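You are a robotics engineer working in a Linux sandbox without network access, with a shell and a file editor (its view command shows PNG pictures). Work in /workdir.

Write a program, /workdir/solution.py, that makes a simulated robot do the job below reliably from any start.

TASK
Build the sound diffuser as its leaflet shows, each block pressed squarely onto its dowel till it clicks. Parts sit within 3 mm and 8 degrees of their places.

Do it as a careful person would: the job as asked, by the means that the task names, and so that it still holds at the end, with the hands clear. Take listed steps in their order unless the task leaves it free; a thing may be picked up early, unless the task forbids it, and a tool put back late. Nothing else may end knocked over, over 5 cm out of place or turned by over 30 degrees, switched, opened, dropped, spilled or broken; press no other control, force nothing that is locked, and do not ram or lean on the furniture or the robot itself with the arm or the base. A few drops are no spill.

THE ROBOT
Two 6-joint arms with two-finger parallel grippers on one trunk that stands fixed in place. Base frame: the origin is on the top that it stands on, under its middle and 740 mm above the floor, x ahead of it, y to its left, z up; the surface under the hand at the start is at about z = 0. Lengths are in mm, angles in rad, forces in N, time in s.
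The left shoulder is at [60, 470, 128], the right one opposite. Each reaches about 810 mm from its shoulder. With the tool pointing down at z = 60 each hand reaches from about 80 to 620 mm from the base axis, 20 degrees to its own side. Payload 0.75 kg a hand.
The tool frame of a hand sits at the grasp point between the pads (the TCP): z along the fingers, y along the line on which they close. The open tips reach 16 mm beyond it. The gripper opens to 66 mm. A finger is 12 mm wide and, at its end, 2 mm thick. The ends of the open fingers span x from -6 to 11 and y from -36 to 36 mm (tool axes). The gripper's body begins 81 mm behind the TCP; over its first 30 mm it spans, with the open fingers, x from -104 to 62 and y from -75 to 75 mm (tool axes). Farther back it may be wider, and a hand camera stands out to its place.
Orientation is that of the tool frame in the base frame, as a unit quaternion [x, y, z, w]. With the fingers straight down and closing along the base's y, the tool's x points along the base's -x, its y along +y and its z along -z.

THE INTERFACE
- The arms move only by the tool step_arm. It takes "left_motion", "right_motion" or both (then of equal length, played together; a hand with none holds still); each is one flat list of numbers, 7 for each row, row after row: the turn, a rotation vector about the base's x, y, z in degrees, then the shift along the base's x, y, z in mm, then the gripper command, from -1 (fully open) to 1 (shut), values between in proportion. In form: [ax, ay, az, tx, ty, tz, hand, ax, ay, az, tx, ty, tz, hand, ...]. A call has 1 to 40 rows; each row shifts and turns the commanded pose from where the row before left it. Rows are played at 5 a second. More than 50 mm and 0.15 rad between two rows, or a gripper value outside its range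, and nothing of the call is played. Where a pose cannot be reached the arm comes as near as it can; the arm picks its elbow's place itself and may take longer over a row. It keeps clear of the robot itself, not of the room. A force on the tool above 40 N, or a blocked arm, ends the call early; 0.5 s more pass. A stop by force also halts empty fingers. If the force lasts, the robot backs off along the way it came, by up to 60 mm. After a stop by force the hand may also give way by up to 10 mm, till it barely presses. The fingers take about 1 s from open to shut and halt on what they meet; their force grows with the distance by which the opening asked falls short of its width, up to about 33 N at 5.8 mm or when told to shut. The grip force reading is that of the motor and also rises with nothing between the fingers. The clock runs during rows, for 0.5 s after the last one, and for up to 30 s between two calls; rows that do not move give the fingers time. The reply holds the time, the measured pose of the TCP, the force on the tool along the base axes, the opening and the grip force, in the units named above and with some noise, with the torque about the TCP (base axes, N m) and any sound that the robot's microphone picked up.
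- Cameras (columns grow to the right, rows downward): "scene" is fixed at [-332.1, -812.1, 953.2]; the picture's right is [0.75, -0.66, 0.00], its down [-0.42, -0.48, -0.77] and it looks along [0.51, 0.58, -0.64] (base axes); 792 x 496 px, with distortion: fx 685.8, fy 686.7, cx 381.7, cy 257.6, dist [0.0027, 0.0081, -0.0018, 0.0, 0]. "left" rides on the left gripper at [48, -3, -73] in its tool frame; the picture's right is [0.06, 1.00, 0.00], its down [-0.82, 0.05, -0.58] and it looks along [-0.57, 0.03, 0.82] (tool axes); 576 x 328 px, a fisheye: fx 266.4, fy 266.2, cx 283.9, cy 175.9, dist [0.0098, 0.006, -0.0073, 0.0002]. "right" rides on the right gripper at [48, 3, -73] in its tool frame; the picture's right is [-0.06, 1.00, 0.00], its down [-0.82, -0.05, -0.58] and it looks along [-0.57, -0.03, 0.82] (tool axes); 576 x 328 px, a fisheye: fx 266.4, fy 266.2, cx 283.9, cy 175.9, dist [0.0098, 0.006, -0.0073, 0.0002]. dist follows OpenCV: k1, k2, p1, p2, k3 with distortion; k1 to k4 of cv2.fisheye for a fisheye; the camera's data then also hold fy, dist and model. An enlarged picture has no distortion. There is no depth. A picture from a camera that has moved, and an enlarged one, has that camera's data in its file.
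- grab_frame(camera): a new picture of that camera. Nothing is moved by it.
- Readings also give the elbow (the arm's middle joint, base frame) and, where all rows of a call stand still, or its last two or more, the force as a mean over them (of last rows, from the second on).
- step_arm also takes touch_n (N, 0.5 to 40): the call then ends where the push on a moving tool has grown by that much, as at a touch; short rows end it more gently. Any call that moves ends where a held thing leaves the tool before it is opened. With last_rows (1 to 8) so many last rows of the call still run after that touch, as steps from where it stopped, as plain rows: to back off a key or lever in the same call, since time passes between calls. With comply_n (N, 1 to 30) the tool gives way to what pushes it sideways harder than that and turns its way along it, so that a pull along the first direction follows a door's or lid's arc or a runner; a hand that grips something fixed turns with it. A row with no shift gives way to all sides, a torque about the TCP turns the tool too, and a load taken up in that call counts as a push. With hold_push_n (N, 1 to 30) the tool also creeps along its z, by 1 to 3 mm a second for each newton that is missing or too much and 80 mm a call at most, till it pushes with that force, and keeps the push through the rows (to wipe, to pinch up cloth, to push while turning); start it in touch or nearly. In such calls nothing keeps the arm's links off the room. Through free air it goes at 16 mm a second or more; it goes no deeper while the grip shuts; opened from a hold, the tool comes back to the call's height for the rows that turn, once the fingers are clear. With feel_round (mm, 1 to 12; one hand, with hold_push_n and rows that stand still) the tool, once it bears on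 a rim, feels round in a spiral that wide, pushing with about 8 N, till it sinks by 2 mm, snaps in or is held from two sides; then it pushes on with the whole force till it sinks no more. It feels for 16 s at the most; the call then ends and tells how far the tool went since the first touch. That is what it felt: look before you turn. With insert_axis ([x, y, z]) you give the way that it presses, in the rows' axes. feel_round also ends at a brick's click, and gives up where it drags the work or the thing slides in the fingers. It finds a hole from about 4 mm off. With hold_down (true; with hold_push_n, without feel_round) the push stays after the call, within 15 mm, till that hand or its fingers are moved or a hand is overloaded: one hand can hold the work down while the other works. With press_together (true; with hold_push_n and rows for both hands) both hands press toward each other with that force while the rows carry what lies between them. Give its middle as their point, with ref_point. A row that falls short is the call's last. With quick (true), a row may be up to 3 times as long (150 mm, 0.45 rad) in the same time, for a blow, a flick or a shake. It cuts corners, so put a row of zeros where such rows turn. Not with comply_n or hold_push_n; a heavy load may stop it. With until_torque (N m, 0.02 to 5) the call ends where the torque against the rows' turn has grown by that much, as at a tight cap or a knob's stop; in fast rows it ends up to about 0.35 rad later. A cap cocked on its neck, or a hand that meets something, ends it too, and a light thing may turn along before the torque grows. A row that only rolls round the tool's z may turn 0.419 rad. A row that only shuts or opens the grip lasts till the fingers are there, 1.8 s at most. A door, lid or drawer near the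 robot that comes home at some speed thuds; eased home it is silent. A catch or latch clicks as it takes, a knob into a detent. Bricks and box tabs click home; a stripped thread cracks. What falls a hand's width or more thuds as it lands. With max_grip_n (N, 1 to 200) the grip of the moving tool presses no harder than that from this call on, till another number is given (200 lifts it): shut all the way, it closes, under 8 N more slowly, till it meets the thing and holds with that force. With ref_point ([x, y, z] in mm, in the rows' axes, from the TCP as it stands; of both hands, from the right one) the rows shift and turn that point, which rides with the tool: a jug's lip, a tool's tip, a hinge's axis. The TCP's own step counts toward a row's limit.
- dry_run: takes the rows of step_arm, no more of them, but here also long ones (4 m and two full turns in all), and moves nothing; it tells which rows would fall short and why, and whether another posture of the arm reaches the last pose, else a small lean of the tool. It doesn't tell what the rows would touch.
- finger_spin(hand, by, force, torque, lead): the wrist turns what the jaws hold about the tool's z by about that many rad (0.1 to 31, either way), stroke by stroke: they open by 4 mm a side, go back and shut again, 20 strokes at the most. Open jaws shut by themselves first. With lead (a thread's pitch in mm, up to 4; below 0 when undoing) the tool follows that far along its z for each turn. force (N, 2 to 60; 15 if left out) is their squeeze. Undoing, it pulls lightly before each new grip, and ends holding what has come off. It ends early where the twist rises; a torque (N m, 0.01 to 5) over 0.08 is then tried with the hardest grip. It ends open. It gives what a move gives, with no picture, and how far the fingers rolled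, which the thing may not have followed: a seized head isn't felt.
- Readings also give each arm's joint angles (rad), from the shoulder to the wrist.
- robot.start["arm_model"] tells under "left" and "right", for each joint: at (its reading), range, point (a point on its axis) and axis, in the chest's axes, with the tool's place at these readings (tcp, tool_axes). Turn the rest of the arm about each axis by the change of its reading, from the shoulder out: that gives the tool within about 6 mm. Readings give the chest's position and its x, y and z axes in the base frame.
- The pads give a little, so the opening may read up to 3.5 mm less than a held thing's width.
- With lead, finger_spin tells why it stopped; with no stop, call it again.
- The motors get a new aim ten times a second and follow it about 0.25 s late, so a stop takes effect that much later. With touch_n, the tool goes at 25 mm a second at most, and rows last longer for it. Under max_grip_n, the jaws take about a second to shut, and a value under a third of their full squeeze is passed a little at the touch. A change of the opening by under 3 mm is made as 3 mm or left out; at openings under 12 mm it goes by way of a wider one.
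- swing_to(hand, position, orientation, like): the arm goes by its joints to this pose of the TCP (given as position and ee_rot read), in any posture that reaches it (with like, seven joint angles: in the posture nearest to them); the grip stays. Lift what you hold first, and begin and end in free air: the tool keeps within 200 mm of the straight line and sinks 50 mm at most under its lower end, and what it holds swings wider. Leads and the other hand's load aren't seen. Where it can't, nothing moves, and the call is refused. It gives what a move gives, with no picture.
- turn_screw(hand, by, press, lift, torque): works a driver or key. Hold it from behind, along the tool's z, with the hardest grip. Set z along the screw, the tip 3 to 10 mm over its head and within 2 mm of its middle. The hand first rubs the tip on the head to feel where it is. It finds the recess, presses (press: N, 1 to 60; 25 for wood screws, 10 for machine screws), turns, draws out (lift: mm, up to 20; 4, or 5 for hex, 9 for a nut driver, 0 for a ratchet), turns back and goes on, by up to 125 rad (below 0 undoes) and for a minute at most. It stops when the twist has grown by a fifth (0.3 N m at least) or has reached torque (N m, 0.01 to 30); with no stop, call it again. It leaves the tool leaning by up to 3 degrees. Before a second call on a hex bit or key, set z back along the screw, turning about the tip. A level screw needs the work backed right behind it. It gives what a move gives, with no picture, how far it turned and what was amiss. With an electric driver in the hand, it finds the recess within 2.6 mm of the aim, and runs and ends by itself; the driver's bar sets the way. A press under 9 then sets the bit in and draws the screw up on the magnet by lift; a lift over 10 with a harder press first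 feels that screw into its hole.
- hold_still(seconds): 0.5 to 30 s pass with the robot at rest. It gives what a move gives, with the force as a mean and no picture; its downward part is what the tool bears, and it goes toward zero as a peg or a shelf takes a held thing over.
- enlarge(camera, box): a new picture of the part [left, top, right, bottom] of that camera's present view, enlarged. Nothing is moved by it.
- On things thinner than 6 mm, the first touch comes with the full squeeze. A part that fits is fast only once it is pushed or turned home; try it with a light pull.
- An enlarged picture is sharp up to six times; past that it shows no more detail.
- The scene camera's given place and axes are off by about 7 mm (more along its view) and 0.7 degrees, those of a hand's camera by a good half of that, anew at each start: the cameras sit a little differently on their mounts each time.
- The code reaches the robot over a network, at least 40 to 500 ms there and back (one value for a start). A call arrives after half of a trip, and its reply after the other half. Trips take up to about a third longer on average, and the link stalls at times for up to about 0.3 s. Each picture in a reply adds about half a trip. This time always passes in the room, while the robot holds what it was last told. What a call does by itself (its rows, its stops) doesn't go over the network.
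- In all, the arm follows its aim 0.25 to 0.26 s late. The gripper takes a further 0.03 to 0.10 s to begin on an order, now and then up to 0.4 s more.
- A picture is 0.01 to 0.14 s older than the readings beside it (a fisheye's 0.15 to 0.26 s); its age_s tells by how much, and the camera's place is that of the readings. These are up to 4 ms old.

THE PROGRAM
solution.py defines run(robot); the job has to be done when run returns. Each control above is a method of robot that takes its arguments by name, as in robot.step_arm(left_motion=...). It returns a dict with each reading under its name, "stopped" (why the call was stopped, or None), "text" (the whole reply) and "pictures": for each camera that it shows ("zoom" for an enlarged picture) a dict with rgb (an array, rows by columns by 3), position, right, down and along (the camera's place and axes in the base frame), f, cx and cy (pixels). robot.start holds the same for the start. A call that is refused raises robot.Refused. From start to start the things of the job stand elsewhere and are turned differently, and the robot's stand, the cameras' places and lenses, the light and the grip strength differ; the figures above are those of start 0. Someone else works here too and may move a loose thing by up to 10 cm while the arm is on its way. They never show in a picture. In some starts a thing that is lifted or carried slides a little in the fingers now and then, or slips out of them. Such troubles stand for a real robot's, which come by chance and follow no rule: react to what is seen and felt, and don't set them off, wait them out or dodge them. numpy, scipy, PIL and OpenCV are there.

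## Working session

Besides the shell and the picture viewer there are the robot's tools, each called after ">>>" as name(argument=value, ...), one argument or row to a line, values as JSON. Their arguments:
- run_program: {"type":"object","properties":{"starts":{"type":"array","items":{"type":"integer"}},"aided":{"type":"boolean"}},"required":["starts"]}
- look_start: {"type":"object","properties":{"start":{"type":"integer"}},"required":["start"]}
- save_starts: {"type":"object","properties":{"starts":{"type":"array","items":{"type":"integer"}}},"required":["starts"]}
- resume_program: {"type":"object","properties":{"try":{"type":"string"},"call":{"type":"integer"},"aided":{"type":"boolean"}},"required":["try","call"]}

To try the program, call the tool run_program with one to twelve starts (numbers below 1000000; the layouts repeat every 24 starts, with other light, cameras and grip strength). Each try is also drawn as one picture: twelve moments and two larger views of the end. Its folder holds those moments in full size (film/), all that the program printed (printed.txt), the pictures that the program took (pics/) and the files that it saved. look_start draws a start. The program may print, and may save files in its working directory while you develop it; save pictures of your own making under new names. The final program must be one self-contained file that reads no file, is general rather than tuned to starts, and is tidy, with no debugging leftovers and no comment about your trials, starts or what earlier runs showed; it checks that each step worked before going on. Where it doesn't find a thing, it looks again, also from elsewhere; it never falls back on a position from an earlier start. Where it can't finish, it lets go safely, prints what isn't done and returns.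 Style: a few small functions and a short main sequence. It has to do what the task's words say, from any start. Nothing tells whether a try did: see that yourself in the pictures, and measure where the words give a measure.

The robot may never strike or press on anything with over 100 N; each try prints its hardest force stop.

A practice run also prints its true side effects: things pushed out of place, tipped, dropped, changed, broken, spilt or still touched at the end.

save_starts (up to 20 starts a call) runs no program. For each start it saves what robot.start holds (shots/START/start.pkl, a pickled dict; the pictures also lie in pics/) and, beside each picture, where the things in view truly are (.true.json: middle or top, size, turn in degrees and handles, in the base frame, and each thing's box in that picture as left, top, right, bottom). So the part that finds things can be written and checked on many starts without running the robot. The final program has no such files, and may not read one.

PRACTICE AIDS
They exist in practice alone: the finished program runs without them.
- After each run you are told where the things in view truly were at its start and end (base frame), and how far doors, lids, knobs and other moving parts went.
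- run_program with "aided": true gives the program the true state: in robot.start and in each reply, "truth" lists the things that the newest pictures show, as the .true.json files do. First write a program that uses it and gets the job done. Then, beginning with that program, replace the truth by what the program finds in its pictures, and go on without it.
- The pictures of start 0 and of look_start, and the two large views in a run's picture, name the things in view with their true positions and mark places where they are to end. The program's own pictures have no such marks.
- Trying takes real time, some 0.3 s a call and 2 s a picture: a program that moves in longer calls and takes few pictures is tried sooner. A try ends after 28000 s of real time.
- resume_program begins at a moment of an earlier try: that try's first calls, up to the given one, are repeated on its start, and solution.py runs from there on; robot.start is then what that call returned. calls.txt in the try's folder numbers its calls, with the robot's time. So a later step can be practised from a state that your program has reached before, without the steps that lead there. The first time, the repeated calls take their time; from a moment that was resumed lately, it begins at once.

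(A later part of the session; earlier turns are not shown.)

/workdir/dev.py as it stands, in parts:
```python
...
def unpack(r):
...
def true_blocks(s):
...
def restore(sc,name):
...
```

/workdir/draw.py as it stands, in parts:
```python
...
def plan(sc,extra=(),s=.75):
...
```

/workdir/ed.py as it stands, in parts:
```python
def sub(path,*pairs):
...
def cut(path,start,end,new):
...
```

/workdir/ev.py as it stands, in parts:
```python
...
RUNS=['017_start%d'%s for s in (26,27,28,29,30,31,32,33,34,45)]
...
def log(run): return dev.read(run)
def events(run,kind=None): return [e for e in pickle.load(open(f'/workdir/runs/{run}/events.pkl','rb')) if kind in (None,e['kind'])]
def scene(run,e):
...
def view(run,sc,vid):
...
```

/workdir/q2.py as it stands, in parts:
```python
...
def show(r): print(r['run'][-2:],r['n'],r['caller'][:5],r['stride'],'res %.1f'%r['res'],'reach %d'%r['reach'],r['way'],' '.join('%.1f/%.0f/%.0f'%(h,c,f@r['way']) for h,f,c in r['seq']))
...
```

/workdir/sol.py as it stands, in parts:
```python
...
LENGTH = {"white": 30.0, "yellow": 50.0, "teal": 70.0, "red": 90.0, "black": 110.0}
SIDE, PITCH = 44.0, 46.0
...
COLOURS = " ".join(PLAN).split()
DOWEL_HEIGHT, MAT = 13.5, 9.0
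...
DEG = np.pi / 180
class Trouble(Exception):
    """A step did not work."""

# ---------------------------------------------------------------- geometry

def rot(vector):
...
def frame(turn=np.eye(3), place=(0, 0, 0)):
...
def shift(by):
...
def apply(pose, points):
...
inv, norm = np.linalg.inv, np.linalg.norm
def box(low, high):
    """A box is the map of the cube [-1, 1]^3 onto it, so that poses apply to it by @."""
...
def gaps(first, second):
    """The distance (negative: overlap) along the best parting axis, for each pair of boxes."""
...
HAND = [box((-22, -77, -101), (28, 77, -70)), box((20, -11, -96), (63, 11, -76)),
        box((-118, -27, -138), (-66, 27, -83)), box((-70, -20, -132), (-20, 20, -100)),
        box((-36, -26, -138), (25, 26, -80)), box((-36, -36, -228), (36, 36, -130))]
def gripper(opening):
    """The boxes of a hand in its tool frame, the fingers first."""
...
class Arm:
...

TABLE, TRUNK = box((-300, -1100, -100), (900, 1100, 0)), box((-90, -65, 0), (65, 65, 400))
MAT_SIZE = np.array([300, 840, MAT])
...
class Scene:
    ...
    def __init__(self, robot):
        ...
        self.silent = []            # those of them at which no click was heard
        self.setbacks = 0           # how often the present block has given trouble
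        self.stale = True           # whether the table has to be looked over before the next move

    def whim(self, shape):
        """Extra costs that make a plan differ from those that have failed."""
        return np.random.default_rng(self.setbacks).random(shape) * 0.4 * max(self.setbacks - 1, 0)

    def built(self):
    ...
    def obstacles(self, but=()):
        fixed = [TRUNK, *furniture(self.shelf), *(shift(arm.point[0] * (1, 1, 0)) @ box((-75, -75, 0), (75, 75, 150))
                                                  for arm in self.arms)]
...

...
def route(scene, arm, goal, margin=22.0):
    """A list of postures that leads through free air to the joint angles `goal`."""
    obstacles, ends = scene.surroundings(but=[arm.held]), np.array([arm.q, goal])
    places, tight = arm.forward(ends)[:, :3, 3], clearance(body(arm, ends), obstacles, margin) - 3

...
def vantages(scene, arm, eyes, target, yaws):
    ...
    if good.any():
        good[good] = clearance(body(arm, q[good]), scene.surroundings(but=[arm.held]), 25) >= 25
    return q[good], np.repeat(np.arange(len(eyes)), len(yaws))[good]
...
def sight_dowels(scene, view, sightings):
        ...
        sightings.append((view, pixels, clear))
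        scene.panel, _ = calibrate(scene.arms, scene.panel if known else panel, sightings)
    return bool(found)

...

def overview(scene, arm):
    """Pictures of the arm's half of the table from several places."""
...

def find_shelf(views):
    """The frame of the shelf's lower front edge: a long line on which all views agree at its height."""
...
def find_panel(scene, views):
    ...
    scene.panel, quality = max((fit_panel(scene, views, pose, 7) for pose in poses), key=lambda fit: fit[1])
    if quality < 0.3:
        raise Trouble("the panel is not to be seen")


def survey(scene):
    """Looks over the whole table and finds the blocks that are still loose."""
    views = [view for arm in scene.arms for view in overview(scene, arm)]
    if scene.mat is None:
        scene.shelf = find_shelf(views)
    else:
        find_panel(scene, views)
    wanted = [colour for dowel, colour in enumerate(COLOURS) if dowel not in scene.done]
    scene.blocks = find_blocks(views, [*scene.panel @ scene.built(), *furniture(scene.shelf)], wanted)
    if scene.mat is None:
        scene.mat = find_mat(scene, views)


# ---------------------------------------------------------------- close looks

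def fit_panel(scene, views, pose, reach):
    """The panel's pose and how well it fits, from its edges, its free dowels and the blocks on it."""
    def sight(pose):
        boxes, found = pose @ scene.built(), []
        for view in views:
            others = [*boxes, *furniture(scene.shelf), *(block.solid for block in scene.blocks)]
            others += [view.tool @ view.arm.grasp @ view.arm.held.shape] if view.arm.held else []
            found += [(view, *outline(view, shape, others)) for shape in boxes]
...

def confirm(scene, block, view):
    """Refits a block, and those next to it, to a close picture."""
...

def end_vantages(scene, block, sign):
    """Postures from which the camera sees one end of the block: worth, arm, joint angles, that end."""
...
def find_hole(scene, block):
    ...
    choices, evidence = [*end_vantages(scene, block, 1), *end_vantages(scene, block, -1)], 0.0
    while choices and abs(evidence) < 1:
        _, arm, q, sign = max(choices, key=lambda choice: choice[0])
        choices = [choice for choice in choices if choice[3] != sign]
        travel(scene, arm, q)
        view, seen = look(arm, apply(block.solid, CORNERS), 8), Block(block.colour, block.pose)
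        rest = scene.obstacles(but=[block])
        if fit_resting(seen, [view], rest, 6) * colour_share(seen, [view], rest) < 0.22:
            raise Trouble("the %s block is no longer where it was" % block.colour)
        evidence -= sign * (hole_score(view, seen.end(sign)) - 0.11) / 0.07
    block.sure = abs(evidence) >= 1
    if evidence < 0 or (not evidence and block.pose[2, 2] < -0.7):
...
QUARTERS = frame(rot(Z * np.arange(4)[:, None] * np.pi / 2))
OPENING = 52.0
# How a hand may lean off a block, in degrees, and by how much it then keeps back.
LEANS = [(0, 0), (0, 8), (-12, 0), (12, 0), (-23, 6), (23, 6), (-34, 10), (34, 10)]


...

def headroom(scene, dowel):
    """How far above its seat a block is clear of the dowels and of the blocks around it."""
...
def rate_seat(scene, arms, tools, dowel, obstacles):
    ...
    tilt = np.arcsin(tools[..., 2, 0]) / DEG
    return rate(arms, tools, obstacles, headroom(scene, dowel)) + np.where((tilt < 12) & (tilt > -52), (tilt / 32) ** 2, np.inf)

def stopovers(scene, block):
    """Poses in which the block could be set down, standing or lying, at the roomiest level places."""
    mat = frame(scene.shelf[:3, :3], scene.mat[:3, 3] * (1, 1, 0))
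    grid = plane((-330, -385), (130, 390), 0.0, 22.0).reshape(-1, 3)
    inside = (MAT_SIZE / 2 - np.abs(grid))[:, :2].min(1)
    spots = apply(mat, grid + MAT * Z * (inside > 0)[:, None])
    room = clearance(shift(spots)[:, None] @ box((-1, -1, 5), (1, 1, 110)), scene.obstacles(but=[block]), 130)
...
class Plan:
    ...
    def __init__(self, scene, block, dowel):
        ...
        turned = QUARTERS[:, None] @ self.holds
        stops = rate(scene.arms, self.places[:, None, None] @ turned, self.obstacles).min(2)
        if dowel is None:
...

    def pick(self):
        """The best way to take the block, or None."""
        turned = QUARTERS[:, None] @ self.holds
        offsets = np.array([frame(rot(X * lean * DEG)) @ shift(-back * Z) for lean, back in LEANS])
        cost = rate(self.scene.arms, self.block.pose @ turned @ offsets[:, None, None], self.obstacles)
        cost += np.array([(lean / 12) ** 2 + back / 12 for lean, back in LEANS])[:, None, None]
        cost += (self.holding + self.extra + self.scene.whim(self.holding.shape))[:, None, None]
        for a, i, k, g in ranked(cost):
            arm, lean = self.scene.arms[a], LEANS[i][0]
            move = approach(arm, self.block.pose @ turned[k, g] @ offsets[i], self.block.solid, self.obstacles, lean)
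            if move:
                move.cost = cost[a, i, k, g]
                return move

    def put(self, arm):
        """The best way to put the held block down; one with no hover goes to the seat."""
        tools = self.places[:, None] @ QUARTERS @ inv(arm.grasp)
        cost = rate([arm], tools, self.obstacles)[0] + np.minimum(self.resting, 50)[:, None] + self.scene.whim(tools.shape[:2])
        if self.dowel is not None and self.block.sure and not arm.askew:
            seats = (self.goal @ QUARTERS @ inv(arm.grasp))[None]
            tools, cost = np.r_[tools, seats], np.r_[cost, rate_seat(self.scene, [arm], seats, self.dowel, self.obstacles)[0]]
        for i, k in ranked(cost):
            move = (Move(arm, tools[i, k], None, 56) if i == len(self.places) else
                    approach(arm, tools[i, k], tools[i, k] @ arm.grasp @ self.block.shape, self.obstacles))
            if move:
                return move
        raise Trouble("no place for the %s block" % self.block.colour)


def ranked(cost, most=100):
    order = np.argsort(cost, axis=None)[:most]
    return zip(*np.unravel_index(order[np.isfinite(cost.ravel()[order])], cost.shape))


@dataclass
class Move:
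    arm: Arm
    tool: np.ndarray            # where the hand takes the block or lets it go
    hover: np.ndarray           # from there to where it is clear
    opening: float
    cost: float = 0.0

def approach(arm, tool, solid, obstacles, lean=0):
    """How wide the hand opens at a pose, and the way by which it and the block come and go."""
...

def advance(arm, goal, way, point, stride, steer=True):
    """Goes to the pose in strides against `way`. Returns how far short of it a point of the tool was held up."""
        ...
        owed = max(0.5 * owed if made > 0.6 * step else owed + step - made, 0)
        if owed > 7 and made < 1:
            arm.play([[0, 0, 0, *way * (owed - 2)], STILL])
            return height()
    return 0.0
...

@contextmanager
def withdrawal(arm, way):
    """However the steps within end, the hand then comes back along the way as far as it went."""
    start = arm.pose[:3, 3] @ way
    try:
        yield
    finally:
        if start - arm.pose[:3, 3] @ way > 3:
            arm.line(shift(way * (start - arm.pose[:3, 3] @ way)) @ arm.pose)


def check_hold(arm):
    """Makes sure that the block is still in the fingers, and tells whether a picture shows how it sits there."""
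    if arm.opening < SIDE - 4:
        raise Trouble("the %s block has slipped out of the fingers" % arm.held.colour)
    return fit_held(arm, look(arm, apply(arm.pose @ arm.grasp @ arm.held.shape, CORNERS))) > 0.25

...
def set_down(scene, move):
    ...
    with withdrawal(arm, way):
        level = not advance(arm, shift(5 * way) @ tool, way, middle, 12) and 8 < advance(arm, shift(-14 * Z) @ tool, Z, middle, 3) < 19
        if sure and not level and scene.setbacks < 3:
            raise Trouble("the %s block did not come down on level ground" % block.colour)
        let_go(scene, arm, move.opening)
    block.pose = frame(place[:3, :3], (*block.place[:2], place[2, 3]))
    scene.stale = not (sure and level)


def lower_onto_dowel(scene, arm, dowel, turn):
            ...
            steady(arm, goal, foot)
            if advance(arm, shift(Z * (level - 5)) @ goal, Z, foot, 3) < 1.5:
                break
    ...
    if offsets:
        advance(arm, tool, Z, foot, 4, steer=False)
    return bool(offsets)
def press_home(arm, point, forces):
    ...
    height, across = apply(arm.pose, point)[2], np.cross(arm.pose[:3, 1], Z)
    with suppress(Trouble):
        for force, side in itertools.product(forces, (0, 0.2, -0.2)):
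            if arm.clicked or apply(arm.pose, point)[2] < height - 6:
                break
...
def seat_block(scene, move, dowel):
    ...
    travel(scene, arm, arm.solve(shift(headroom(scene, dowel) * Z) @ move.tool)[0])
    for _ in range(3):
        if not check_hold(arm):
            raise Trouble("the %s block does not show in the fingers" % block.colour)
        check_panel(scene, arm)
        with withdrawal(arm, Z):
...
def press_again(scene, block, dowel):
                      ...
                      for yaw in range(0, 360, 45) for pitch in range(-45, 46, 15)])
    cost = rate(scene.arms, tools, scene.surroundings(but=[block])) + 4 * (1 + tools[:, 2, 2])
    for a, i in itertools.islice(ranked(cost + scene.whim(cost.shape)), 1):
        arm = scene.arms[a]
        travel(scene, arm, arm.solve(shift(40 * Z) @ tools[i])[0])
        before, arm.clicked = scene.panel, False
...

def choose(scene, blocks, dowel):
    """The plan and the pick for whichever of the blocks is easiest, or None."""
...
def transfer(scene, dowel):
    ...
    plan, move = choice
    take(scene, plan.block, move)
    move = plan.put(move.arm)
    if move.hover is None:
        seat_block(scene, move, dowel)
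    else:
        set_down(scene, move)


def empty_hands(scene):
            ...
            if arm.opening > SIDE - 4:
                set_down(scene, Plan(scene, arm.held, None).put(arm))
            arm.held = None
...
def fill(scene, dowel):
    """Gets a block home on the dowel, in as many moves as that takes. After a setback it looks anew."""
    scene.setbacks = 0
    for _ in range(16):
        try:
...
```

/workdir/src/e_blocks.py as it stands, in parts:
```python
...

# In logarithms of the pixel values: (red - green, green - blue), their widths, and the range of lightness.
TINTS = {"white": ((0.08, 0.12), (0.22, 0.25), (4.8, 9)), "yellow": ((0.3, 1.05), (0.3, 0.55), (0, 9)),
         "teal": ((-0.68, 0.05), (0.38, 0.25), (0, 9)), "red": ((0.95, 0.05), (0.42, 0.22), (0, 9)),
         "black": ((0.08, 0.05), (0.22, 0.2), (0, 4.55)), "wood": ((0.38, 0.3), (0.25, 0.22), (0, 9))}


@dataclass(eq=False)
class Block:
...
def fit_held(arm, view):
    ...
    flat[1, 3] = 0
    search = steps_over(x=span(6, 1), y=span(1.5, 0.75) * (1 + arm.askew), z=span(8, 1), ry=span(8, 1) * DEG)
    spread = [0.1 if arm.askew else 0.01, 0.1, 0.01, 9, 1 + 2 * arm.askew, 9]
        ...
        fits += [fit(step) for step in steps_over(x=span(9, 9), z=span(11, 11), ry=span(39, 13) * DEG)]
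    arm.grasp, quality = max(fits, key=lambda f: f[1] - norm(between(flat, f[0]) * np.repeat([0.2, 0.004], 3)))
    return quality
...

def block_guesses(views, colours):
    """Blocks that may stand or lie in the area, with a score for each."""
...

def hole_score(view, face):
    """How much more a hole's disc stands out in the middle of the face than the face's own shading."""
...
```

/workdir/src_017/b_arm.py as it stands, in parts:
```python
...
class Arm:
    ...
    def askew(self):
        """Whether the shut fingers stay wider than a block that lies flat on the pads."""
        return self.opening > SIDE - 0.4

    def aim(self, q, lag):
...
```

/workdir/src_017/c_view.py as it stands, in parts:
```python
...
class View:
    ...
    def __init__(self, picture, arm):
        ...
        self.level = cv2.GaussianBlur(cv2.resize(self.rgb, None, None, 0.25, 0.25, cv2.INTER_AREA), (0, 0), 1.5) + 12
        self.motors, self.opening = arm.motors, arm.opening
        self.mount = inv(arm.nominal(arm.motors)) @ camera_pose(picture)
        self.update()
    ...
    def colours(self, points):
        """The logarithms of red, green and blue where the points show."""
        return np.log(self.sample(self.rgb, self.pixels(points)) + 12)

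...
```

```bash
cd /workdir && cat > e1.py <<'E'
from ed import *
sub('b_arm.py',('''        """Whether the shut fingers stay wider than a block that lies flat on the pads."""
        return self.opening > SIDE - 0.4
''','''        """Whether the held block does not lie flat on the pads."""
        return self.opening > SIDE + 0.5 or np.abs(self.grasp[1, :3]).max() < np.cos(2.5 * DEG)

    @property
    def push(self):
        """The force on the tool, with the joints' friction in it."""
        return np.array(self.reply[self.side + "_ft_force"], float)
'''))
sub('c_view.py',('''        self.motors, self.opening = arm.motors, arm.opening
''','''        self.light = np.percentile(np.log(self.level).mean(-1), 58)
        self.motors, self.opening = arm.motors, arm.opening
'''),('''        """The logarithms of red, green and blue where the points show."""
        return np.log(self.sample(self.rgb, self.pixels(points)) + 12)''','''        """The logarithms of red, green and blue where the points show, less the picture's usual lightness."""
        return np.log(self.sample(self.rgb, self.pixels(points)) + 12) - np.float32(self.light)'''))
cut('e_blocks.py','# In logarithms','@dataclass','''# In logarithms of the pixel values: (red - green, green - blue), their widths, and the range of lightness.
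TINTS = {"white": ((0.08, 0.12), (0.22, 0.25), (0, 9)), "yellow": ((0.3, 1.05), (0.3, 0.55), (-9, 9)),
         "teal": ((-0.68, 0.05), (0.38, 0.25), (-9, 9)), "red": ((0.95, 0.05), (0.42, 0.22), (-9, 9)),
         "black": ((0.08, 0.05), (0.22, 0.2), (-9, -0.13)), "wood": ((0.38, 0.3), (0.25, 0.22), (-9, 9))}


''')
cut('e_blocks.py','''    search = steps_over(x=span(6, 1), y=span(1.5''','''    arm.grasp, quality = max''','''    search = steps_over(x=span(6, 1), y=span(2.25, 0.75), z=span(8, 1), ry=span(8, 1) * DEG)
    spread, fits = [0.06, 0.1, 0.01, 9, 2, 9], [0]
    fits = [fit(np.zeros(6))]
    for steps in steps_over(rx=span(24, 6) * DEG), steps_over(x=span(9, 9), z=span(11, 11), ry=span(39, 13) * DEG):
        if max(quality for _, quality in fits) < 0.7:
            fits += [fit(step) for step in steps]
'''.replace("spread, fits = [0.06, 0.1, 0.01, 9, 2, 9], [0]","spread = [0.06, 0.1, 0.01, 9, 2, 9]"))
cut('e_blocks.py','def block_guesses','def hole_score','''def block_guesses(views, colours, grounds):
    """Blocks that may stand or lie on grounds of the given heights, with a score for each."""
    guesses = []
    for ground, height in itertools.product(grounds, {SIDE, *(LENGTH[colour] for colour in colours)}):
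        points = plane((0, -680), (600, 680), ground + height - 1, 2.0)
        these = [colour for colour in colours if height in (SIDE, LENGTH[colour])]
        maps = level_maps(views, points, these)
        for i, colour in enumerate(these):
            size = (LENGTH[colour] if height == SIDE else SIDE, SIDE)
            for score, place, yaw in rectangles(points, maps[[0, 1, 2 + i]], size, 8):
                turn = rot(Z * yaw) @ rot(Y * np.pi / 2 * (height == SIDE))
                guesses.append((score, Block(colour, frame(turn, (*place[:2], ground + height / 2)))))
    return sorted(guesses, key=lambda guess: -guess[0])


def find_blocks(views, fixed, wanted, grounds):
    """The loose blocks that the pictures show; `wanted` lists their colours, `fixed` holds other boxes."""
    def rate(block, **options):
        others = [*fixed, *(b.solid for b in found if b is not block)]
        return fit_resting(block, views, others, **options) * colour_share(block, views, others) ** 2

    def collides(block, boxes):
        return len(boxes) and gaps(block.solid[None], np.array(boxes)).min() < -8

    found = []
    guesses = [b for score, b in block_guesses(views, sorted(set(wanted)), grounds) if score > 0.07 and not collides(b, fixed)]
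    while guesses:
        rivals = [b for b in guesses if b.colour == guesses[0].colour and collides(b, [guesses[0].solid])][:3]
        merit, block = max(((rate(b) * (1 + 0.1 * b.standing), b) for b in rivals), key=lambda pair: pair[0])
        guesses = [b for b in guesses if b not in rivals]
        if merit > 0.1:
            found.append(block)
            full = sum(b.colour == block.colour for b in found) == wanted.count(block.colour)
            guesses = [b for b in guesses if not collides(b, [block.solid]) and not (full and b.colour == block.colour)]
    for block in found:
        level, pose = rate(block), block.pose
        if rate(block, tilt=16) < 1.15 * level:
            block.pose = pose
    return found


''')
E
python3 e1.py && ./build.sh && cat > r8.py <<'E'
from ev import *
import time
def sets():
    for run in RUNS[1:]:
        e=events(run,'find_blocks')[0]; sc=scene(run,e); yield run,sc,[view(run,sc,v) for v in e['views']]
    for run in dev.SURVEYS:
        sc,VV,_=dev.survey(run); yield run,sc,VV[0]+VV[1]
if __name__=='__main__':
  np.set_printoptions(precision=2)
  for run,sc,V in list(sets())[int(sys.argv[1])::2] if 0 else (x for i,x in enumerate(sets()) if i%2==int(sys.argv[1])):
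    T=dev.true_blocks(int(run.split('start')[1])); fixed=[sc.panel@BOARD,*furniture(sc.shelf)]
    G=block_guesses(V,list(LENGTH),[MAT]); tr,fa=[],[]
    for s,b in G:
        d=min(norm((t.place-b.place)[:2]) for t in T if t.colour==b.colour)
        ok=[t for t in T if t.colour==b.colour and norm((t.place-b.place)[:2])<14 and t.standing==b.standing]
        if s>.04 and (ok or d>60) and gaps(b.solid[None],np.array(fixed)).min()>-8:
            o=fixed+[t.solid for t in T if norm((t.place-b.place)[:2])>25]; q=fit_resting(b,V,o); c=colour_share(b,V,o)
            (tr if ok else fa).append((round(q*c*c,2),b.colour[0],round(s,2),round(q,2),round(c,2)))
    f=lambda L:' '.join('%s m%.2f s%.2f q%.2f c%.2f |'%(x[1],x[0],*x[2:]) for x in L)
    print(run[4:],len(tr),'T:',f(sorted(tr)[:1]+sorted(tr,key=lambda x:x[2])[:1]+sorted(tr,key=lambda x:x[3])[:1]),'F:',f(sorted(fa)[-1:]+sorted(fa,key=lambda x:x[2])[-1:]),flush=True)
E
(python3 r8.py 0 & python3 r8.py 1; wait)
```

```text
start27 15 T: w m0.28 s0.43 q0.35 c0.89 | y m0.34 s0.30 q0.54 c0.79 | w m0.28 s0.43 q0.35 c0.89 | F: b m0.25 s0.08 q0.34 c0.86 | y m0.18 s0.08 q0.22 c0.89 |
start28 15 T: y m0.29 s0.33 q0.33 c0.95 | y m0.29 s0.33 q0.33 c0.95 | y m0.29 s0.33 q0.33 c0.95 | F: y m0.18 s0.09 q0.20 c0.94 | y m0.15 s0.12 q0.18 c0.93 |
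start29 15 T: w m0.29 s0.42 q0.51 c0.75 | b m0.48 s0.35 q0.51 c0.97 | b m0.45 s0.46 q0.47 c0.98 | F: y m0.22 s0.07 q0.25 c0.93 | b m0.09 s0.08 q0.23 c0.62 |
start30 15 T: w m0.42 s0.37 q0.53 c0.89 | b m0.52 s0.33 q0.56 c0.96 | w m0.42 s0.37 q0.53 c0.89 | F: y m0.19 s0.11 q0.24 c0.89 | y m0.18 s0.12 q0.21 c0.93 |
start31 15 T: w m0.30 s0.45 q0.36 c0.90 | y m0.35 s0.32 q0.52 c0.82 | w m0.30 s0.45 q0.36 c0.90 | F: y m0.18 s0.08 q0.25 c0.84 | y m0.15 s0.10 q0.21 c0.86 |
start32 15 T: b m0.46 s0.38 q0.47 c0.99 | b m0.47 s0.27 q0.51 c0.96 | b m0.46 s0.38 q0.47 c0.99 | F: y m0.20 s0.07 q0.27 c0.85 | b m0.11 s0.13 q0.18 c0.80 |
start33 15 T: r m0.32 s0.37 q0.33 c0.98 | r m0.32 s0.37 q0.33 c0.98 | r m0.32 s0.37 q0.33 c0.98 | F: y m0.23 s0.07 q0.27 c0.93 | b m0.19 s0.10 q0.40 c0.70 |
start34 15 T: w m0.32 s0.47 q0.40 c0.89 | b m0.40 s0.26 q0.48 c0.91 | w m0.32 s0.47 q0.40 c0.89 | F: y m0.15 s0.08 q0.20 c0.86 | b m0.13 s0.10 q0.24 c0.74 |
start3 9 T: w m0.26 s0.45 q0.35 c0.87 | t m0.45 s0.41 q0.49 c0.96 | w m0.26 s0.45 q0.35 c0.87 | F: y m0.19 s0.07 q0.27 c0.84 | y m0.16 s0.09 q0.21 c0.87 |
start45 16 T: t m0.11 s0.08 q0.23 c0.68 | t m0.11 s0.08 q0.23 c0.68 | t m0.11 s0.08 q0.23 c0.68 | F: y m0.19 s0.08 q0.21 c0.94 | y m0.13 s0.11 q0.16 c0.91 |
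start10 16 T: b m0.22 s0.11 q0.26 c0.92 | b m0.22 s0.11 q0.26 c0.92 | b m0.22 s0.11 q0.26 c0.92 | F: y m0.17 s0.08 q0.21 c0.90 | y m0.11 s0.10 q0.14 c0.91 |
start4 13 T: w m0.33 s0.40 q0.46 c0.86 | y m0.35 s0.33 q0.39 c0.95 | y m0.35 s0.33 q0.39 c0.95 | F: y m0.16 s0.08 q0.19 c0.90 | b m0.15 s0.12 q0.27 c0.75 |
start17 11 T: w m0.35 s0.48 q0.48 c0.85 | w m0.36 s0.36 q0.49 c0.86 | w m0.36 s0.50 q0.44 c0.90 | F: b m0.21 s0.10 q0.38 c0.74 | w m0.07 s0.11 q0.09 c0.89 |
start15 12 T: w m0.19 s0.43 q0.25 c0.88 | r m0.28 s0.32 q0.31 c0.96 | w m0.19 s0.43 q0.25 c0.88 | F: y m0.21 s0.05 q0.25 c0.92 | b m0.17 s0.09 q0.31 c0.74 |
start21 14 T: t m0.12 s0.14 q0.23 c0.71 | t m0.13 s0.09 q0.28 c0.67 | t m0.12 s0.14 q0.23 c0.71 | F: b m0.16 s0.06 q0.31 c0.72 | y m0.13 s0.11 q0.16 c0.89 |
start18 13 T: t m0.10 s0.11 q0.19 c0.74 | t m0.10 s0.11 q0.19 c0.74 | t m0.10 s0.11 q0.19 c0.74 | F: b m0.24 s0.11 q0.34 c0.84 | b m0.24 s0.11 q0.34 c0.84 |
start1 12 T: t m0.23 s0.25 q0.25 c0.95 | t m0.23 s0.25 q0.25 c0.95 | t m0.23 s0.25 q0.25 c0.95 | F: y m0.22 s0.08 q0.30 c0.84 | y m0.20 s0.08 q0.27 c0.85 |
start23 11 T: w m0.35 s0.40 q0.38 c0.95 | w m0.43 s0.22 q0.55 c0.88 | w m0.35 s0.40 q0.38 c0.95 | F: y m0.17 s0.07 q0.20 c0.91 | y m0.15 s0.11 q0.18 c0.91 |
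```

```bash
cd /workdir && cat > e2.py <<'E'
from ed import *
sub('e_blocks.py',('def find_blocks(views, fixed, wanted, grounds):','def find_blocks(views, fixed, wanted, grounds, least):'),
 ('''    guesses = [b for score, b in block_guesses(views, sorted(set(wanted)), grounds) if score > 0.07 and not collides(b, fixed)]
''','''    guesses = [b for score, b in block_guesses(views, sorted(set(wanted)), grounds) if score > least and not collides(b, fixed)]
'''))
sub('f_world.py',('box((-90, -65, 0), (65, 65, 400))','box((-90, -52, 0), (42, 52, 400))'),
('''        self.setbacks = 0           # how often the present block has given trouble
''','''        self.setbacks = 0           # how often the present block has given trouble
        self.failures = []          # the arms and tool poses with which it did
'''),
('''    def whim(self, shape):
        """Extra costs that make a plan differ from those that have failed."""
        return np.random.default_rng(self.setbacks).random(shape) * 0.4 * max(self.setbacks - 1, 0)
''','''    @contextmanager
    def attempt(self, arm, tool):
        """Keeps the pose in mind as a bad one unless the steps within work."""
        self.failures.append((arm, tool))
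        yield
        self.failures.pop()

    @property
    def mat_frame(self):
        return frame(self.shelf[:3, :3], self.mat[:3, 3] * (1, 1, 0))

    def clutter(self):
        """The room beyond the ends of the mat, where cloths and the like lie about."""
        return [] if self.mat is None else [self.mat_frame @ box((-220, s * 440, 0), (170, s * 800, 65)) for s in (-1, 1)]
'''),
('box((-75, -75, 0), (75, 75, 150))','box((-105, -105, 0), (105, 105, 170))'),
('''    places, tight = arm.forward(ends)''','''    obstacles = [*obstacles, *(zone for zone in scene.clutter() if clearance(body(arm, ends), [zone]).min() > 5)]
    places, tight = arm.forward(ends)'''),
('clearance(body(arm, q[good]), scene.surroundings(but=[arm.held]), 25) >= 25','clearance(body(arm, q[good]), [*scene.surroundings(), *scene.clutter()], 25) >= 25'),
('scene.surroundings(but=[arm.held]), np.array([arm.q, goal])','scene.surroundings(), np.array([arm.q, goal])'))
sub('g_survey.py',('''        scene.panel, _ = calibrate(scene.arms, scene.panel if known else panel, sightings)
''','''        scene.panel, misfit = calibrate(scene.arms, scene.panel if known else panel, sightings)
        if misfit > 2 and len(sightings) > 3:
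            del sightings[np.argmin([calibrate(scene.arms, scene.panel, sightings[:i] + sightings[i + 1:])[1]
                                     for i in range(len(sightings))])]
            scene.panel, _ = calibrate(scene.arms, scene.panel, sightings)
'''),
('    if quality < 0.3:\n        raise Trouble("the panel is not','    if quality < 0.25:\n        raise Trouble("the panel is not'))
cut('g_survey.py','def overview','def find_shelf','''# Places for the left hand's camera, and what it faces from each.
STATIONS = [((260, 110), (250, 90)), ((220, 120), (385, 150)), ((380, 160), (425, 220)), ((410, 330), (430, 330)),
            ((340, 480), (415, 380)), ((290, 360), (260, 380)), ((200, 430), (380, 380)), ((150, 260), (370, 260))]
MORE_STATIONS = [((130, 170), (140, 90)), ((250, 200), (130, 200)), ((330, 40), (400, 20)), ((300, 520), (300, 560)),
                 ((400, 470), (440, 540))]


def overview(scene, stations):
    """Pictures of the table by both hands' cameras."""
    return [look_from(scene, arm, np.array((*eye, 380)) * (1, arm.sign, 1), np.array((*target, 30)) * (1, arm.sign, 1))
            for arm in scene.arms for eye, target in stations]


''')
cut('g_survey.py','def survey','# ------','''def survey(scene):
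    """Looks over the whole table for the loose blocks; if some are not on the mat, also around and above it."""
    views = overview(scene, STATIONS)
    if scene.mat is None:
        scene.shelf = find_shelf(views)
    else:
        find_panel(scene, views)
    fixed = [*scene.panel @ scene.built(), *furniture(scene.shelf)]
    wanted = [colour for dowel, colour in enumerate(COLOURS) if dowel not in scene.done]
    scene.blocks = find_blocks(views, fixed, wanted, [MAT], 0.17)
    if scene.mat is None:
        scene.mat = find_mat(scene, views)
    for block in scene.blocks:
        wanted.remove(block.colour)
    if wanted:
        tips = scene.panel[2, 3]
        grounds = [0, MAT, 18, tips - DOWEL_HEIGHT, tips, *(tips - DOWEL_HEIGHT + length for length in LENGTH.values())]
        scene.blocks += find_blocks(views + overview(scene, MORE_STATIONS), fixed + [b.solid for b in scene.blocks],
                                    wanted, grounds, 0.07)


''')
cut('g_survey.py','def confirm','def end_vantages','''def refit(scene, block, view, reach):
    """The block as a close picture shows it, or None if it does not. Its colour may be washed out or in shade."""
    seen, rest = Block(block.colour, block.pose), scene.obstacles(but=[block])
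    quality = fit_resting(seen, [view], rest, reach)
    return seen if quality * max(colour_share(seen, [view], rest), quality) > 0.22 else None


def confirm(scene, block, view):
    """Refits a block, and those next to it, to a close picture."""
    for other in scene.blocks:
        seen = norm(other.place - block.place) < 140 and refit(scene, other, view, 7 if other is block else 4)
        if seen:
            other.pose = seen.pose
        elif other is block:
            raise Trouble("the %s block is no longer where it was" % block.colour)


''')
cut('g_survey.py','''    while choices and abs(evidence)''','''    block.sure = abs''','''    while choices and abs(evidence) < 1:
        _, arm, q, sign = choices.pop(np.argmax([choice[0] for choice in choices]))
        travel(scene, arm, q)
        view = look(arm, apply(block.solid, CORNERS), 8)
        seen = refit(scene, block, view, 6)
        if seen:
            evidence -= sign * (hole_score(view, seen.end(sign)) - 0.11) / 0.07
            choices = [choice for choice in choices if choice[3] != sign]
''')

cut('h_plan.py','def rate(','def headroom','''def rate(scene, arms, tools, obstacles, lift=45.0, opening=52.0):
    """For each arm, the cost of having its open hand at each of the poses, and of lifting it from there."""
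    cost = np.full((len(arms), *tools.shape[:-2]), np.inf)
    down = tools[..., 2, 2] < -0.2
    tools = tools[down]
    spare = np.array([np.minimum(arm.solve(tools)[1], arm.solve(shift(lift * Z) @ tools)[1]) for arm in arms])
    room, value = np.zeros(len(tools)), np.maximum(0.6 - 4 * spare, 0) ** 2
    for part in np.array_split(np.flatnonzero(spare.max(0) > 0), len(tools) // 2000 + 1):
        if len(part):
            boxes = tools[part, None] @ gripper(opening)
            room[part] = clearance(boxes, obstacles, 12)
            value[:, part] += 2 * (clearance(boxes[:, -len(HAND):], scene.clutter(), 1) < 0)
    for failed, tool in scene.failures:
        alike = (norm(tools[:, :3, 3] - tool[:3, 3], axis=1) < 45) & (np.sum(tools[:, :3, :3] * tool[:3, :3], (1, 2)) > 2.8)
        value += 1.5 * np.outer([arm is failed for arm in arms], alike)
    value += 0.4 * np.arccos(-np.maximum(tools[:, 2, 2], -1)) ** 2 + ((12 - room) / 10) ** 2
    cost[:, down] = np.where((spare > 0) & (room > 1), value, np.inf)
    return cost


''')
sub('h_plan.py',('OPENING = 52.0\n',''),
('''# How a hand may lean off a block, in degrees, and by how much it then keeps back.
LEANS = [(0, 0), (0, 8), (-12, 0), (12, 0), (-23, 6), (23, 6), (-34, 10), (34, 10)]
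''','''# Where there is no room to take a block squarely, the fingers right it as they shut. These are the degrees
# by which the hand may lean, with the mm by which it then keeps back, and those by which it may be twisted.
LEANS = [(0, 0), (0, 8), (-12, 0), (12, 0), (-23, 6), (23, 6), (-34, 10), (34, 10)]
TWISTS = [0, -12, 12, -24, 24, -34, 34]
'''),
('rate(arms, tools, obstacles, headroom(scene, dowel)) + np.where','rate(scene, arms, tools, obstacles, headroom(scene, dowel)) + np.where'),
('''    mat = frame(scene.shelf[:3, :3], scene.mat[:3, 3] * (1, 1, 0))
''',''),('apply(mat, grid','apply(scene.mat_frame, grid'),
('stops = rate(scene.arms,','stops = rate(scene, scene.arms,'))
cut('h_plan.py','    def pick(self)','def ranked','''    def pick(self):
        """The best way to take the block, or None."""
        block, best, onward = self.block, None, (self.holding + self.extra)[:, None]
        for twist, (lean, back) in itertools.product(TWISTS, LEANS):
            penalty = (lean / 12) ** 2 + back / 12 + (twist / 10) ** 2
            if best and best.cost <= penalty + onward.min():
                continue
            tools = block.pose @ QUARTERS[:, None] @ self.holds @ frame(rot(X * lean * DEG)) @ shift(-back * Z)
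            tools[..., :3, :3] = rot(Z * twist * DEG) @ tools[..., :3, :3]
            cost = rate(self.scene, self.scene.arms, tools, self.obstacles, opening=52 + abs(twist) / 3) + onward + penalty
            for a, k, g in ranked(cost, 30):
                if best and best.cost <= cost[a, k, g]:
                    break
                pivot = shift(tools[k, g, :3, 3])
                swung = pivot @ frame(rot(Z * twist * DEG), 5 * Z) @ inv(pivot) @ block.solid
                move = (not twist or gaps(swung[None], self.obstacles).min() > -2) and approach(
                    self.scene.arms[a], tools[k, g], block.solid, self.obstacles)
                if move:
                    best, move.cost = move, cost[a, k, g]
        return best

    def choices(self, arm):
        """Tool poses in which the held block is home or at a stopover, the best first, and whether it is home."""
        tools = self.places[:, None] @ QUARTERS @ inv(arm.grasp)
        cost = rate(self.scene, [arm], tools, self.obstacles)[0] + np.minimum(self.resting, 50)[:, None]
        if self.dowel is not None and self.block.sure and not arm.askew:
            seats = (self.goal @ QUARTERS @ inv(arm.grasp))[None]
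            tools, cost = np.r_[tools, seats], np.r_[cost, rate_seat(self.scene, [arm], seats, self.dowel, self.obstacles)[0]]
        return [(tools[i, k], i == len(self.places)) for i, k in ranked(cost)]

    def makeshifts(self, arm):
        """For a block that has slid in the fingers: tool poses in which it rests on an edge, the flattest first."""
        turns = frame([upright(yaw * DEG, pitch * DEG) for yaw in range(0, 360, 45) for pitch in range(-40, 41, 20)])
        boxes = turns[:, None] @ np.r_[gripper(66), [arm.grasp @ self.block.shape]]
        depth = np.abs(boxes[..., 2, :3]).sum(-1) - boxes[..., 2, 3]
        drop = np.maximum(depth[:, :-1].max(1) + 5 - depth[:, -1], 0)
        spots = self.places[self.places[:, 2, 2] > 0.9][::3, :3, 3] - Z * self.block.length / 2
        tools = shift(spots[:, None] + (depth[:, -1] + drop)[:, None] * Z) @ turns
        tilt = np.arccos(np.minimum(np.abs((turns @ arm.grasp)[:, 2, :3]).max(1), 1))
        cost = rate(self.scene, [arm], tools, self.obstacles)[0] + 6 * tilt + drop / 4
        return [(tools[i, k], False) for i, k in ranked(cost)]

    def put(self, arm):
        """The best way to put the held block down; one with no hover goes to the seat."""
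        for options in self.choices, self.makeshifts:
            for tool, home in options(arm):
                move = Move(arm, tool, None, 56) if home else approach(arm, tool, tool @ arm.grasp @ self.block.shape, self.obstacles)
                if move:
                    return move
        raise Trouble("no place for the %s block" % self.block.colour)


''')
cut('h_plan.py','def approach',None,'''def approach(arm, tool, solid, obstacles):
    """How wide the hand opens at a pose, and the way by which it and the block come and go."""
    openings = np.arange(50, 67, 2.0)
    hands = np.array([gripper(opening) for opening in openings])
    room = clearance(tool @ hands, obstacles)
    for way, length in itertools.product((Z, Z - 0.5 * X, -tool[:3, 2], Z - 1.2 * X), (60, 45)):
        way = way - tool[:3, 1] * (way @ tool[:3, 1])
        hover = length * way / norm(way)
        steps = shift(np.linspace(0, 1, 8)[:, None] * hover)
        margin = np.minimum(room, clearance((steps @ tool)[:, None, None] @ hands, [solid]).min(0))
        best = (margin + openings / 100).argmax()
        hand = clearance((steps @ tool)[:, None] @ hands[best], obstacles)
        load = clearance((steps @ solid)[:, None], obstacles)
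        if (min(margin[best], hand.min()) > 1 and hand.min() > min(hand[0] - 1.5, 4) and load.min() > min(load[0], 0) - 1
                and load[-1] > 0 and arm.solve(steps @ tool)[1].min() > 0):
            return Move(arm, tool, hover, openings[best])
''')

sub('i_work.py',('def advance(arm, goal, way, point, stride, steer=True):','def advance(arm, goal, way, point, stride, force=10, steer=True):'),
('''        if owed > 7 and made < 1:
            arm.play([[0, 0, 0, *way * (owed - 2)], STILL])
''','''        if (owed > 7 and made < 1) or arm.push @ way > (force if made < 0.6 * step else 20):
            arm.play([[0, 0, 0, *way * max(owed - 2, 0)], STILL])
'''),
('''look(arm, apply(arm.pose @ arm.grasp @ arm.held.shape, CORNERS))) > 0.25''','''look(arm, apply(arm.pose @ arm.grasp @ arm.held.shape, CORNERS), 24)) > 0.4'''),
('''    if quality < 0.3:
        raise Trouble("the panel is no longer''','''    if quality < 0.2:
        raise Trouble("the panel is no longer'''),
('''        level = not advance(arm, shift(5 * way) @ tool, way, middle, 12) and 8 < advance(arm, shift(-14 * Z) @ tool, Z, middle, 3) < 19
        if sure and not level and scene.setbacks < 3:
            raise Trouble("the %s block did not come down on level ground" % block.colour)
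        let_go(scene, arm, move.opening)
    block.pose = frame(place[:3, :3], (*block.place[:2], place[2, 3]))
    scene.stale = not (sure and level)
''','''        if not advance(arm, shift(6 * way) @ tool, way, middle, 10 if sure else 5):
            advance(arm, shift(-14 * Z) @ tool, Z, middle, 3)
        height = apply(arm.pose, middle)[2] - place[2, 3]
        if sure and height > 6 and scene.setbacks < 3:
            raise Trouble("something is in the way under the %s block" % block.colour)
        let_go(scene, arm, move.opening)
    block.pose = frame(place[:3, :3], (*block.place[:2], place[2, 3]))
    scene.stale = not (sure and abs(height) < 6 and np.abs(place[2, :3]).max() > 0.999)
'''),
('goal, Z, foot, 3) < 1.5','goal, Z, foot, 3, 14) < 1.5'),
('advance(arm, tool, Z, foot, 4, steer=False)','advance(arm, tool, Z, foot, 4, 15, steer=False)'),
('''    cost = rate(scene.arms, tools, scene.surroundings(but=[block])) + 4 * (1 + tools[:, 2, 2])
    for a, i in itertools.islice(ranked(cost + scene.whim(cost.shape)), 1):
        arm = scene.arms[a]
''','''    cost = rate(scene, scene.arms, tools, scene.surroundings(but=[block])) + 4 * (1 + tools[:, 2, 2])
    for a, i in ranked(cost, 1):
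        arm = scene.arms[a]
        scene.failures.append((arm, tools[i]))
'''),
('''    take(scene, plan.block, move)
    move = plan.put(move.arm)
    if move.hover is None:
        seat_block(scene, move, dowel)
    else:
        set_down(scene, move)
''','''    with scene.attempt(move.arm, move.tool):
        take(scene, plan.block, move)
    put_down(scene, plan, move.arm)
'''),
('''def choose(scene''','''def put_down(scene, plan, arm):
    move = plan.put(arm)
    with scene.attempt(arm, move.tool):
        if move.hover is None:
            seat_block(scene, move, plan.dowel)
        else:
            set_down(scene, move)


def choose(scene'''),
('set_down(scene, Plan(scene, arm.held, None).put(arm))','check_hold(arm)\n                put_down(scene, Plan(scene, arm.held, None), arm)'),
('    scene.setbacks = 0\n','    scene.setbacks, scene.failures = 0, []\n'),
('''    with suppress(Trouble):
        empty_hands(scene)
    with suppress''','''    for _ in range(3):
        with suppress(Trouble):
            empty_hands(scene)
    with suppress'''))
E
python3 e2.py && ./build.sh && cat > p16.py <<'E'
"""offline planner sim: p16.py run[:call] ..."""
import sys,time,os; sys.path.insert(0,'/workdir')
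from sol import *; import dev,pickle,sol,glob
np.set_printoptions(suppress=True,linewidth=250,precision=1)
def load(run,n=None):
    if n is None: n=min(int(f.split('/s')[-1][:-4]) for f in glob.glob(f'runs/{run}/s[0-9]*.pkl'))
    f=open(f'runs/{run}/log.pkl','rb'); R=type('R',(),{})(); R.start=dev.unpack(pickle.load(f)[2])
    return dev.restore(Scene(R),f'runs/{run}/s{n}.pkl')
def tilt(T): return int(round(np.arcsin(T[2,0])/DEG))
out=[]
def go(sc,arm,q):
    route(sc,arm,q); arm.motors=q-arm.error[:6]
def take_(sc,b,m):
    a=m.arm; a.opening=m.opening; go(sc,a,a.solve(shift(m.hover)@m.tool)[0]); G=inv(m.tool)@b.pose
    side=G[:3,np.abs(G[1,:3]).argmax()]; side=side*np.sign(side[1]); ax=np.cross(side,Y); G=frame(rot(ax/(norm(ax)+1e-12)*np.arcsin(norm(ax))))@G; G[1,3]=0
    a.held,a.grasp,a.opening=b,G,43.2; sc.blocks.remove(b); lean=round(np.arcsin(norm(ax))/DEG)
    out.append('%s%s%s%d%s'%(a.side[0].upper(),b.colour[0] if b.colour!=cur else '','s' if b.standing else 'l',tilt(m.tool),'~%d(%.0f)'%(lean,m.cost) if lean else ''))
def down_(sc,m):
    a=m.arm; go(sc,a,a.solve(shift(m.hover)@m.tool)[0]); b=a.held; b.pose=m.tool@a.grasp; sc.blocks.append(b); a.held=None; a.opening=m.opening; out[-1]+='>%d'%tilt(m.tool)+'!'*int(np.abs(b.pose[2,:3]).max()<.999)
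def seat_(sc,m,d):
    a=m.arm; go(sc,a,a.solve(shift(headroom(sc,d)*Z)@m.tool)[0]); sc.done.append(d); a.held=None; a.opening=56; a.motors=a.solve(shift(45*Z)@m.tool)[0]-a.error[:6]
    out[-1]+='>%d'%tilt(m.tool)
def hole_(sc,b):
    b.sure=True
    if (b.pose[2,2]<0 if b.standing else rng.random()<.5): b.pose=b.pose@frame(rot(X*np.pi))
def sim(sc,seed=1,first=None):
    global rng,cur
    sol.take,sol.set_down,sol.seat_block,sol.find_hole=take_,down_,seat_,hole_
    rng=np.random.default_rng(seed); out.clear()
    for d in [d for d in order(sc) if d not in sc.done][:first]:
        cur=COLOURS[d]; out.append('|%s%d'%(cur[0],d)); sc.failures=[]
        try:
            for it in range(8):
                if d not in sc.done: transfer(sc,d)
            if d not in sc.done: raise Trouble('loop')
        except Trouble as t: out.append('**%s**'%t); sc.done.append(d); [setattr(a,'held',None) for a in sc.arms]
    return ' '.join(out)
if __name__=='__main__':
  for run in sys.argv[1:]:
    sc=load(*run.split(':')); t0=time.time(); s=sim(sc); print(run,len(sc.blocks),'%.0fs'%(time.time()-t0),s,flush=True)
E
(python3 p16.py 017_start30:539 017_start28 017_start34 & python3 p16.py 017_start30 017_start31 017_start33; wait)
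```

```text
017_start30:539 1 12s |t10 **no teal block can be taken** |r8 Ll-30>60 Rs0>0 |r0 Rl-30>60 Ls0>0 |r14 Ll30>-60 Rs0>0 |b2 Rs-30>-30 |b6 Ll-15>75 Ls-15>-15 |b13 **no black block is to be seen**
017_start30 1 45s |w3 Ls0>0 Rs0>0 |w11 Ls0>0 |w5 Ls0>0 |y1 Rs0>0 Ls0>0 |y12 Rs0>0 |y9 Rs0>0 |t7 Rl30>-60 Rs-15>-15 |t4 Ll30>-60 Rs0>0 |t10 **no teal block can be taken** |r8 Rl30>30 Rl30>-60 Rs0>0 |r0 Ll-30>60 Ls0>0 |r14 Ll30>-60 Rs0>0 |b2 Rs-30>-30 |b6 Ll-15>-15 Ll45>-45 Ls-15>-15 |b13 **no black block is to be seen**
017_start28 0 36s |w5 Ls-15>-14 |w11 Ls-30>-29 |w3 Ls0>0 |y12 Ls-30>-29 |y1 Rs-15>-14 |y9 Rs15~12(3)>15 Ls0>0 |t10 Rs-30>-29 |t7 Rl45>-45 Ls0>-1 |t4 Ll15~12(4)>15 Ll45>-45 Ls0>1 |r0 Ls-15>-15 |r14 Rs1>0 Ls0>-1 |r8 Ll15>-75 Ls0>0 |b6 Ll-15>75 Ls-15>-15 |b13 Ll-60>30 Ls0>-1 |b2 Rl-60>30 Ls0>0
017_start34 0 26s |w11 Ls0>0 |w3 Ls0>0 |w5 Ls30>30 Ls0>0 |y9 Ls-30>-30 |y12 Rs-15>-15 |y1 Rs-30>-30 |t10 Rl45>-45 Rs0>0 |t4 Rl30>-60 Ls0>0 |t7 Ll0>0 Ll45>-45 Ls0>0 |r14 Ll45>-45 |r8 Rl-30>60 Ls-30>-30 |r0 Ll0~23(7)>0 Ll30>-60 Ls0>0 |b13 Ls-15>-15 |b6 Rs-30>-30 |b2 Ll-30>60 Ls0>0
017_start31 0 45s |w5 Ls-30>-30 |w11 Ls0>0 |w3 Ls-15>-15 |y1 Rs-15>-15 |y12 Rs0>0 Ls0>0 |y9 Rs0>0 |t10 Ls-30>-30 |t7 Rl45>-45 Ls-15>-15 |t4 Rl-45>45 Rs0>0 |r0 Ll30>30 Ll45>-45 Rs-30>-30 |r8 Ll-30>60 Ls-15>-15 |r14 Rl15>-75 Ls0>0 |b6 Ls-30>-30 |b2 Rl15>15 Rl45>-45 Rs-15>-15 |b13 Ll15>-75 Ls0>0
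017_start33 0 40s |w5 Ls-30>-30 |w11 Ls0>0 |w3 Ls0~12(2)>0 |y12 Rs-15>-15 |y1 Rs0>0 |y9 Rs0>0 |t10 Rl15>-75 Ls-15>-15 |t7 Rl-45>45 Rs0>0 |t4 Ll15>-75 Ls0>0 |r0 Ll15>-75 Rs0>0 |r8 Rl0>0 Rl45>-45 Rs0>0 |r14 Ll-29>60 Ls0>0 |b6 Ls-30>-30 |b13 Ll-30>60 Ls0>0 |b2 Rl-60~23(7)>-59 Rl30>-60 Rs0>0
```

```bash
cd /workdir && cat > r9.py <<'E'
import p16; from p16 import *
for n in (351,539):
  sc=load('017_start30',n); b=[b for b in sc.blocks if b.colour=='teal' and b.place[0]>490][0]; b.sure=True
  for loose in (1,0):
    if not loose: sc.blocks=[b]
    P=Plan(sc,b,10); m=P.pick(); print(n,loose,m and (m.arm.side,m.tool[:3,:3].round(2).tolist(),m.tool[:3,3],m.cost,m.opening))
    R=[]
    for tw,(lean,back) in itertools.product(TWISTS,LEANS):
        T=b.pose@QUARTERS[:,None]@P.holds@frame(rot(X*lean*DEG))@shift(-back*Z); T[...,:3,:3]=rot(Z*tw*DEG)@T[...,:3,:3]; T=T.reshape(-1,4,4); T=T[T[:,2,2]<-.2]
        room=clearance(T[:,None]@gripper(64),P.obstacles,12); sp=np.array([a.solve(T)[1] for a in sc.arms]).max(0); room[sp<0]=-99
        i=room.argmax(); own=clearance((T[i]@gripper(66))[None],[b.solid])[0]; R.append((round(room[i],1),tw,lean,round(own,1),T[i,:3,2].round(2).tolist(),(inv(T[i])@b.pose)[:3,3].round().tolist()))
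    for r in sorted(R)[::-1][:7]: print('   ',*r)
E
python3 r9.py
```

```text
351 1 None
    -2.7 34 34 1.6 [0.06, -0.91, -0.42] [3.0, -4.0, 13.0]
    -2.7 34 12 -6.8 [0.33, -0.05, -0.94] [15.0, 13.0, 6.0]
    -3.5 0 23 4.3 [0.39, 0.05, -0.92] [-19.0, 2.0, 11.0]
    -3.7 34 0 -1.7 [0.34, -0.37, -0.86] [-13.0, -12.0, 13.0]
    -3.7 34 0 -1.7 [0.34, -0.37, -0.86] [-13.0, -14.0, 20.0]
    -3.8 34 23 -6.6 [0.46, 0.08, -0.89] [-14.0, -8.0, 11.0]
    -3.8 34 -23 -7.3 [0.46, 0.08, -0.89] [14.0, 8.0, 11.0]
351 0 None
    -2.7 34 34 1.6 [0.06, -0.91, -0.42] [3.0, -4.0, 13.0]
    -2.7 34 12 -6.8 [0.33, -0.05, -0.94] [15.0, 13.0, 6.0]
    -3.5 0 23 4.3 [0.39, 0.05, -0.92] [-19.0, 2.0, 11.0]
    -3.7 34 0 -1.7 [0.34, -0.37, -0.86] [-13.0, -12.0, 13.0]
    -3.7 34 0 -1.7 [0.34, -0.37, -0.86] [-13.0, -14.0, 20.0]
    -3.7 0 -23 4.3 [0.36, 0.29, -0.89] [18.0, -4.0, 15.0]
    -3.7 -12 -23 1.7 [0.4, -0.03, -0.92] [19.0, -6.0, 9.0]
539 1 None
    -2.7 34 34 1.6 [0.06, -0.91, -0.42] [3.0, -4.0, 13.0]
    -5.9 -24 -23 1.3 [0.31, -0.34, -0.89] [2.0, -1.0, 10.0]
    -6.1 24 23 5.7 [0.08, -0.88, -0.46] [-14.0, -4.0, 40.0]
    -6.6 34 23 -6.5 [0.46, 0.08, -0.89] [-14.0, -8.0, 11.0]
    -7.3 24 -23 -1.6 [0.34, 0.2, -0.92] [16.0, 5.0, 14.0]
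    -7.4 0 -12 6.8 [0.24, -0.23, -0.94] [-18.0, -2.0, 10.0]
    -7.5 0 12 6.8 [0.24, -0.23, -0.94] [18.0, 2.0, 10.0]
539 0 None
    -2.7 34 34 1.6 [0.06, -0.91, -0.42] [3.0, -4.0, 13.0]
    -5.0 34 -34 -4.2 [0.43, 0.37, -0.83] [13.0, 5.0, 20.0]
    -5.0 24 34 -3.4 [0.48, 0.29, -0.83] [-15.0, -3.0, 18.0]
    -5.9 -24 -23 1.3 [0.31, -0.34, -0.89] [2.0, -1.0, 10.0]
    -6.1 24 23 5.7 [0.08, -0.88, -0.46] [-14.0, -4.0, 40.0]
    -6.1 24 -34 -1.9 [0.48, 0.29, -0.83] [15.0, 3.0, 18.0]
    -6.6 34 23 -6.5 [0.46, 0.08, -0.89] [-14.0, -8.0, 11.0]
```

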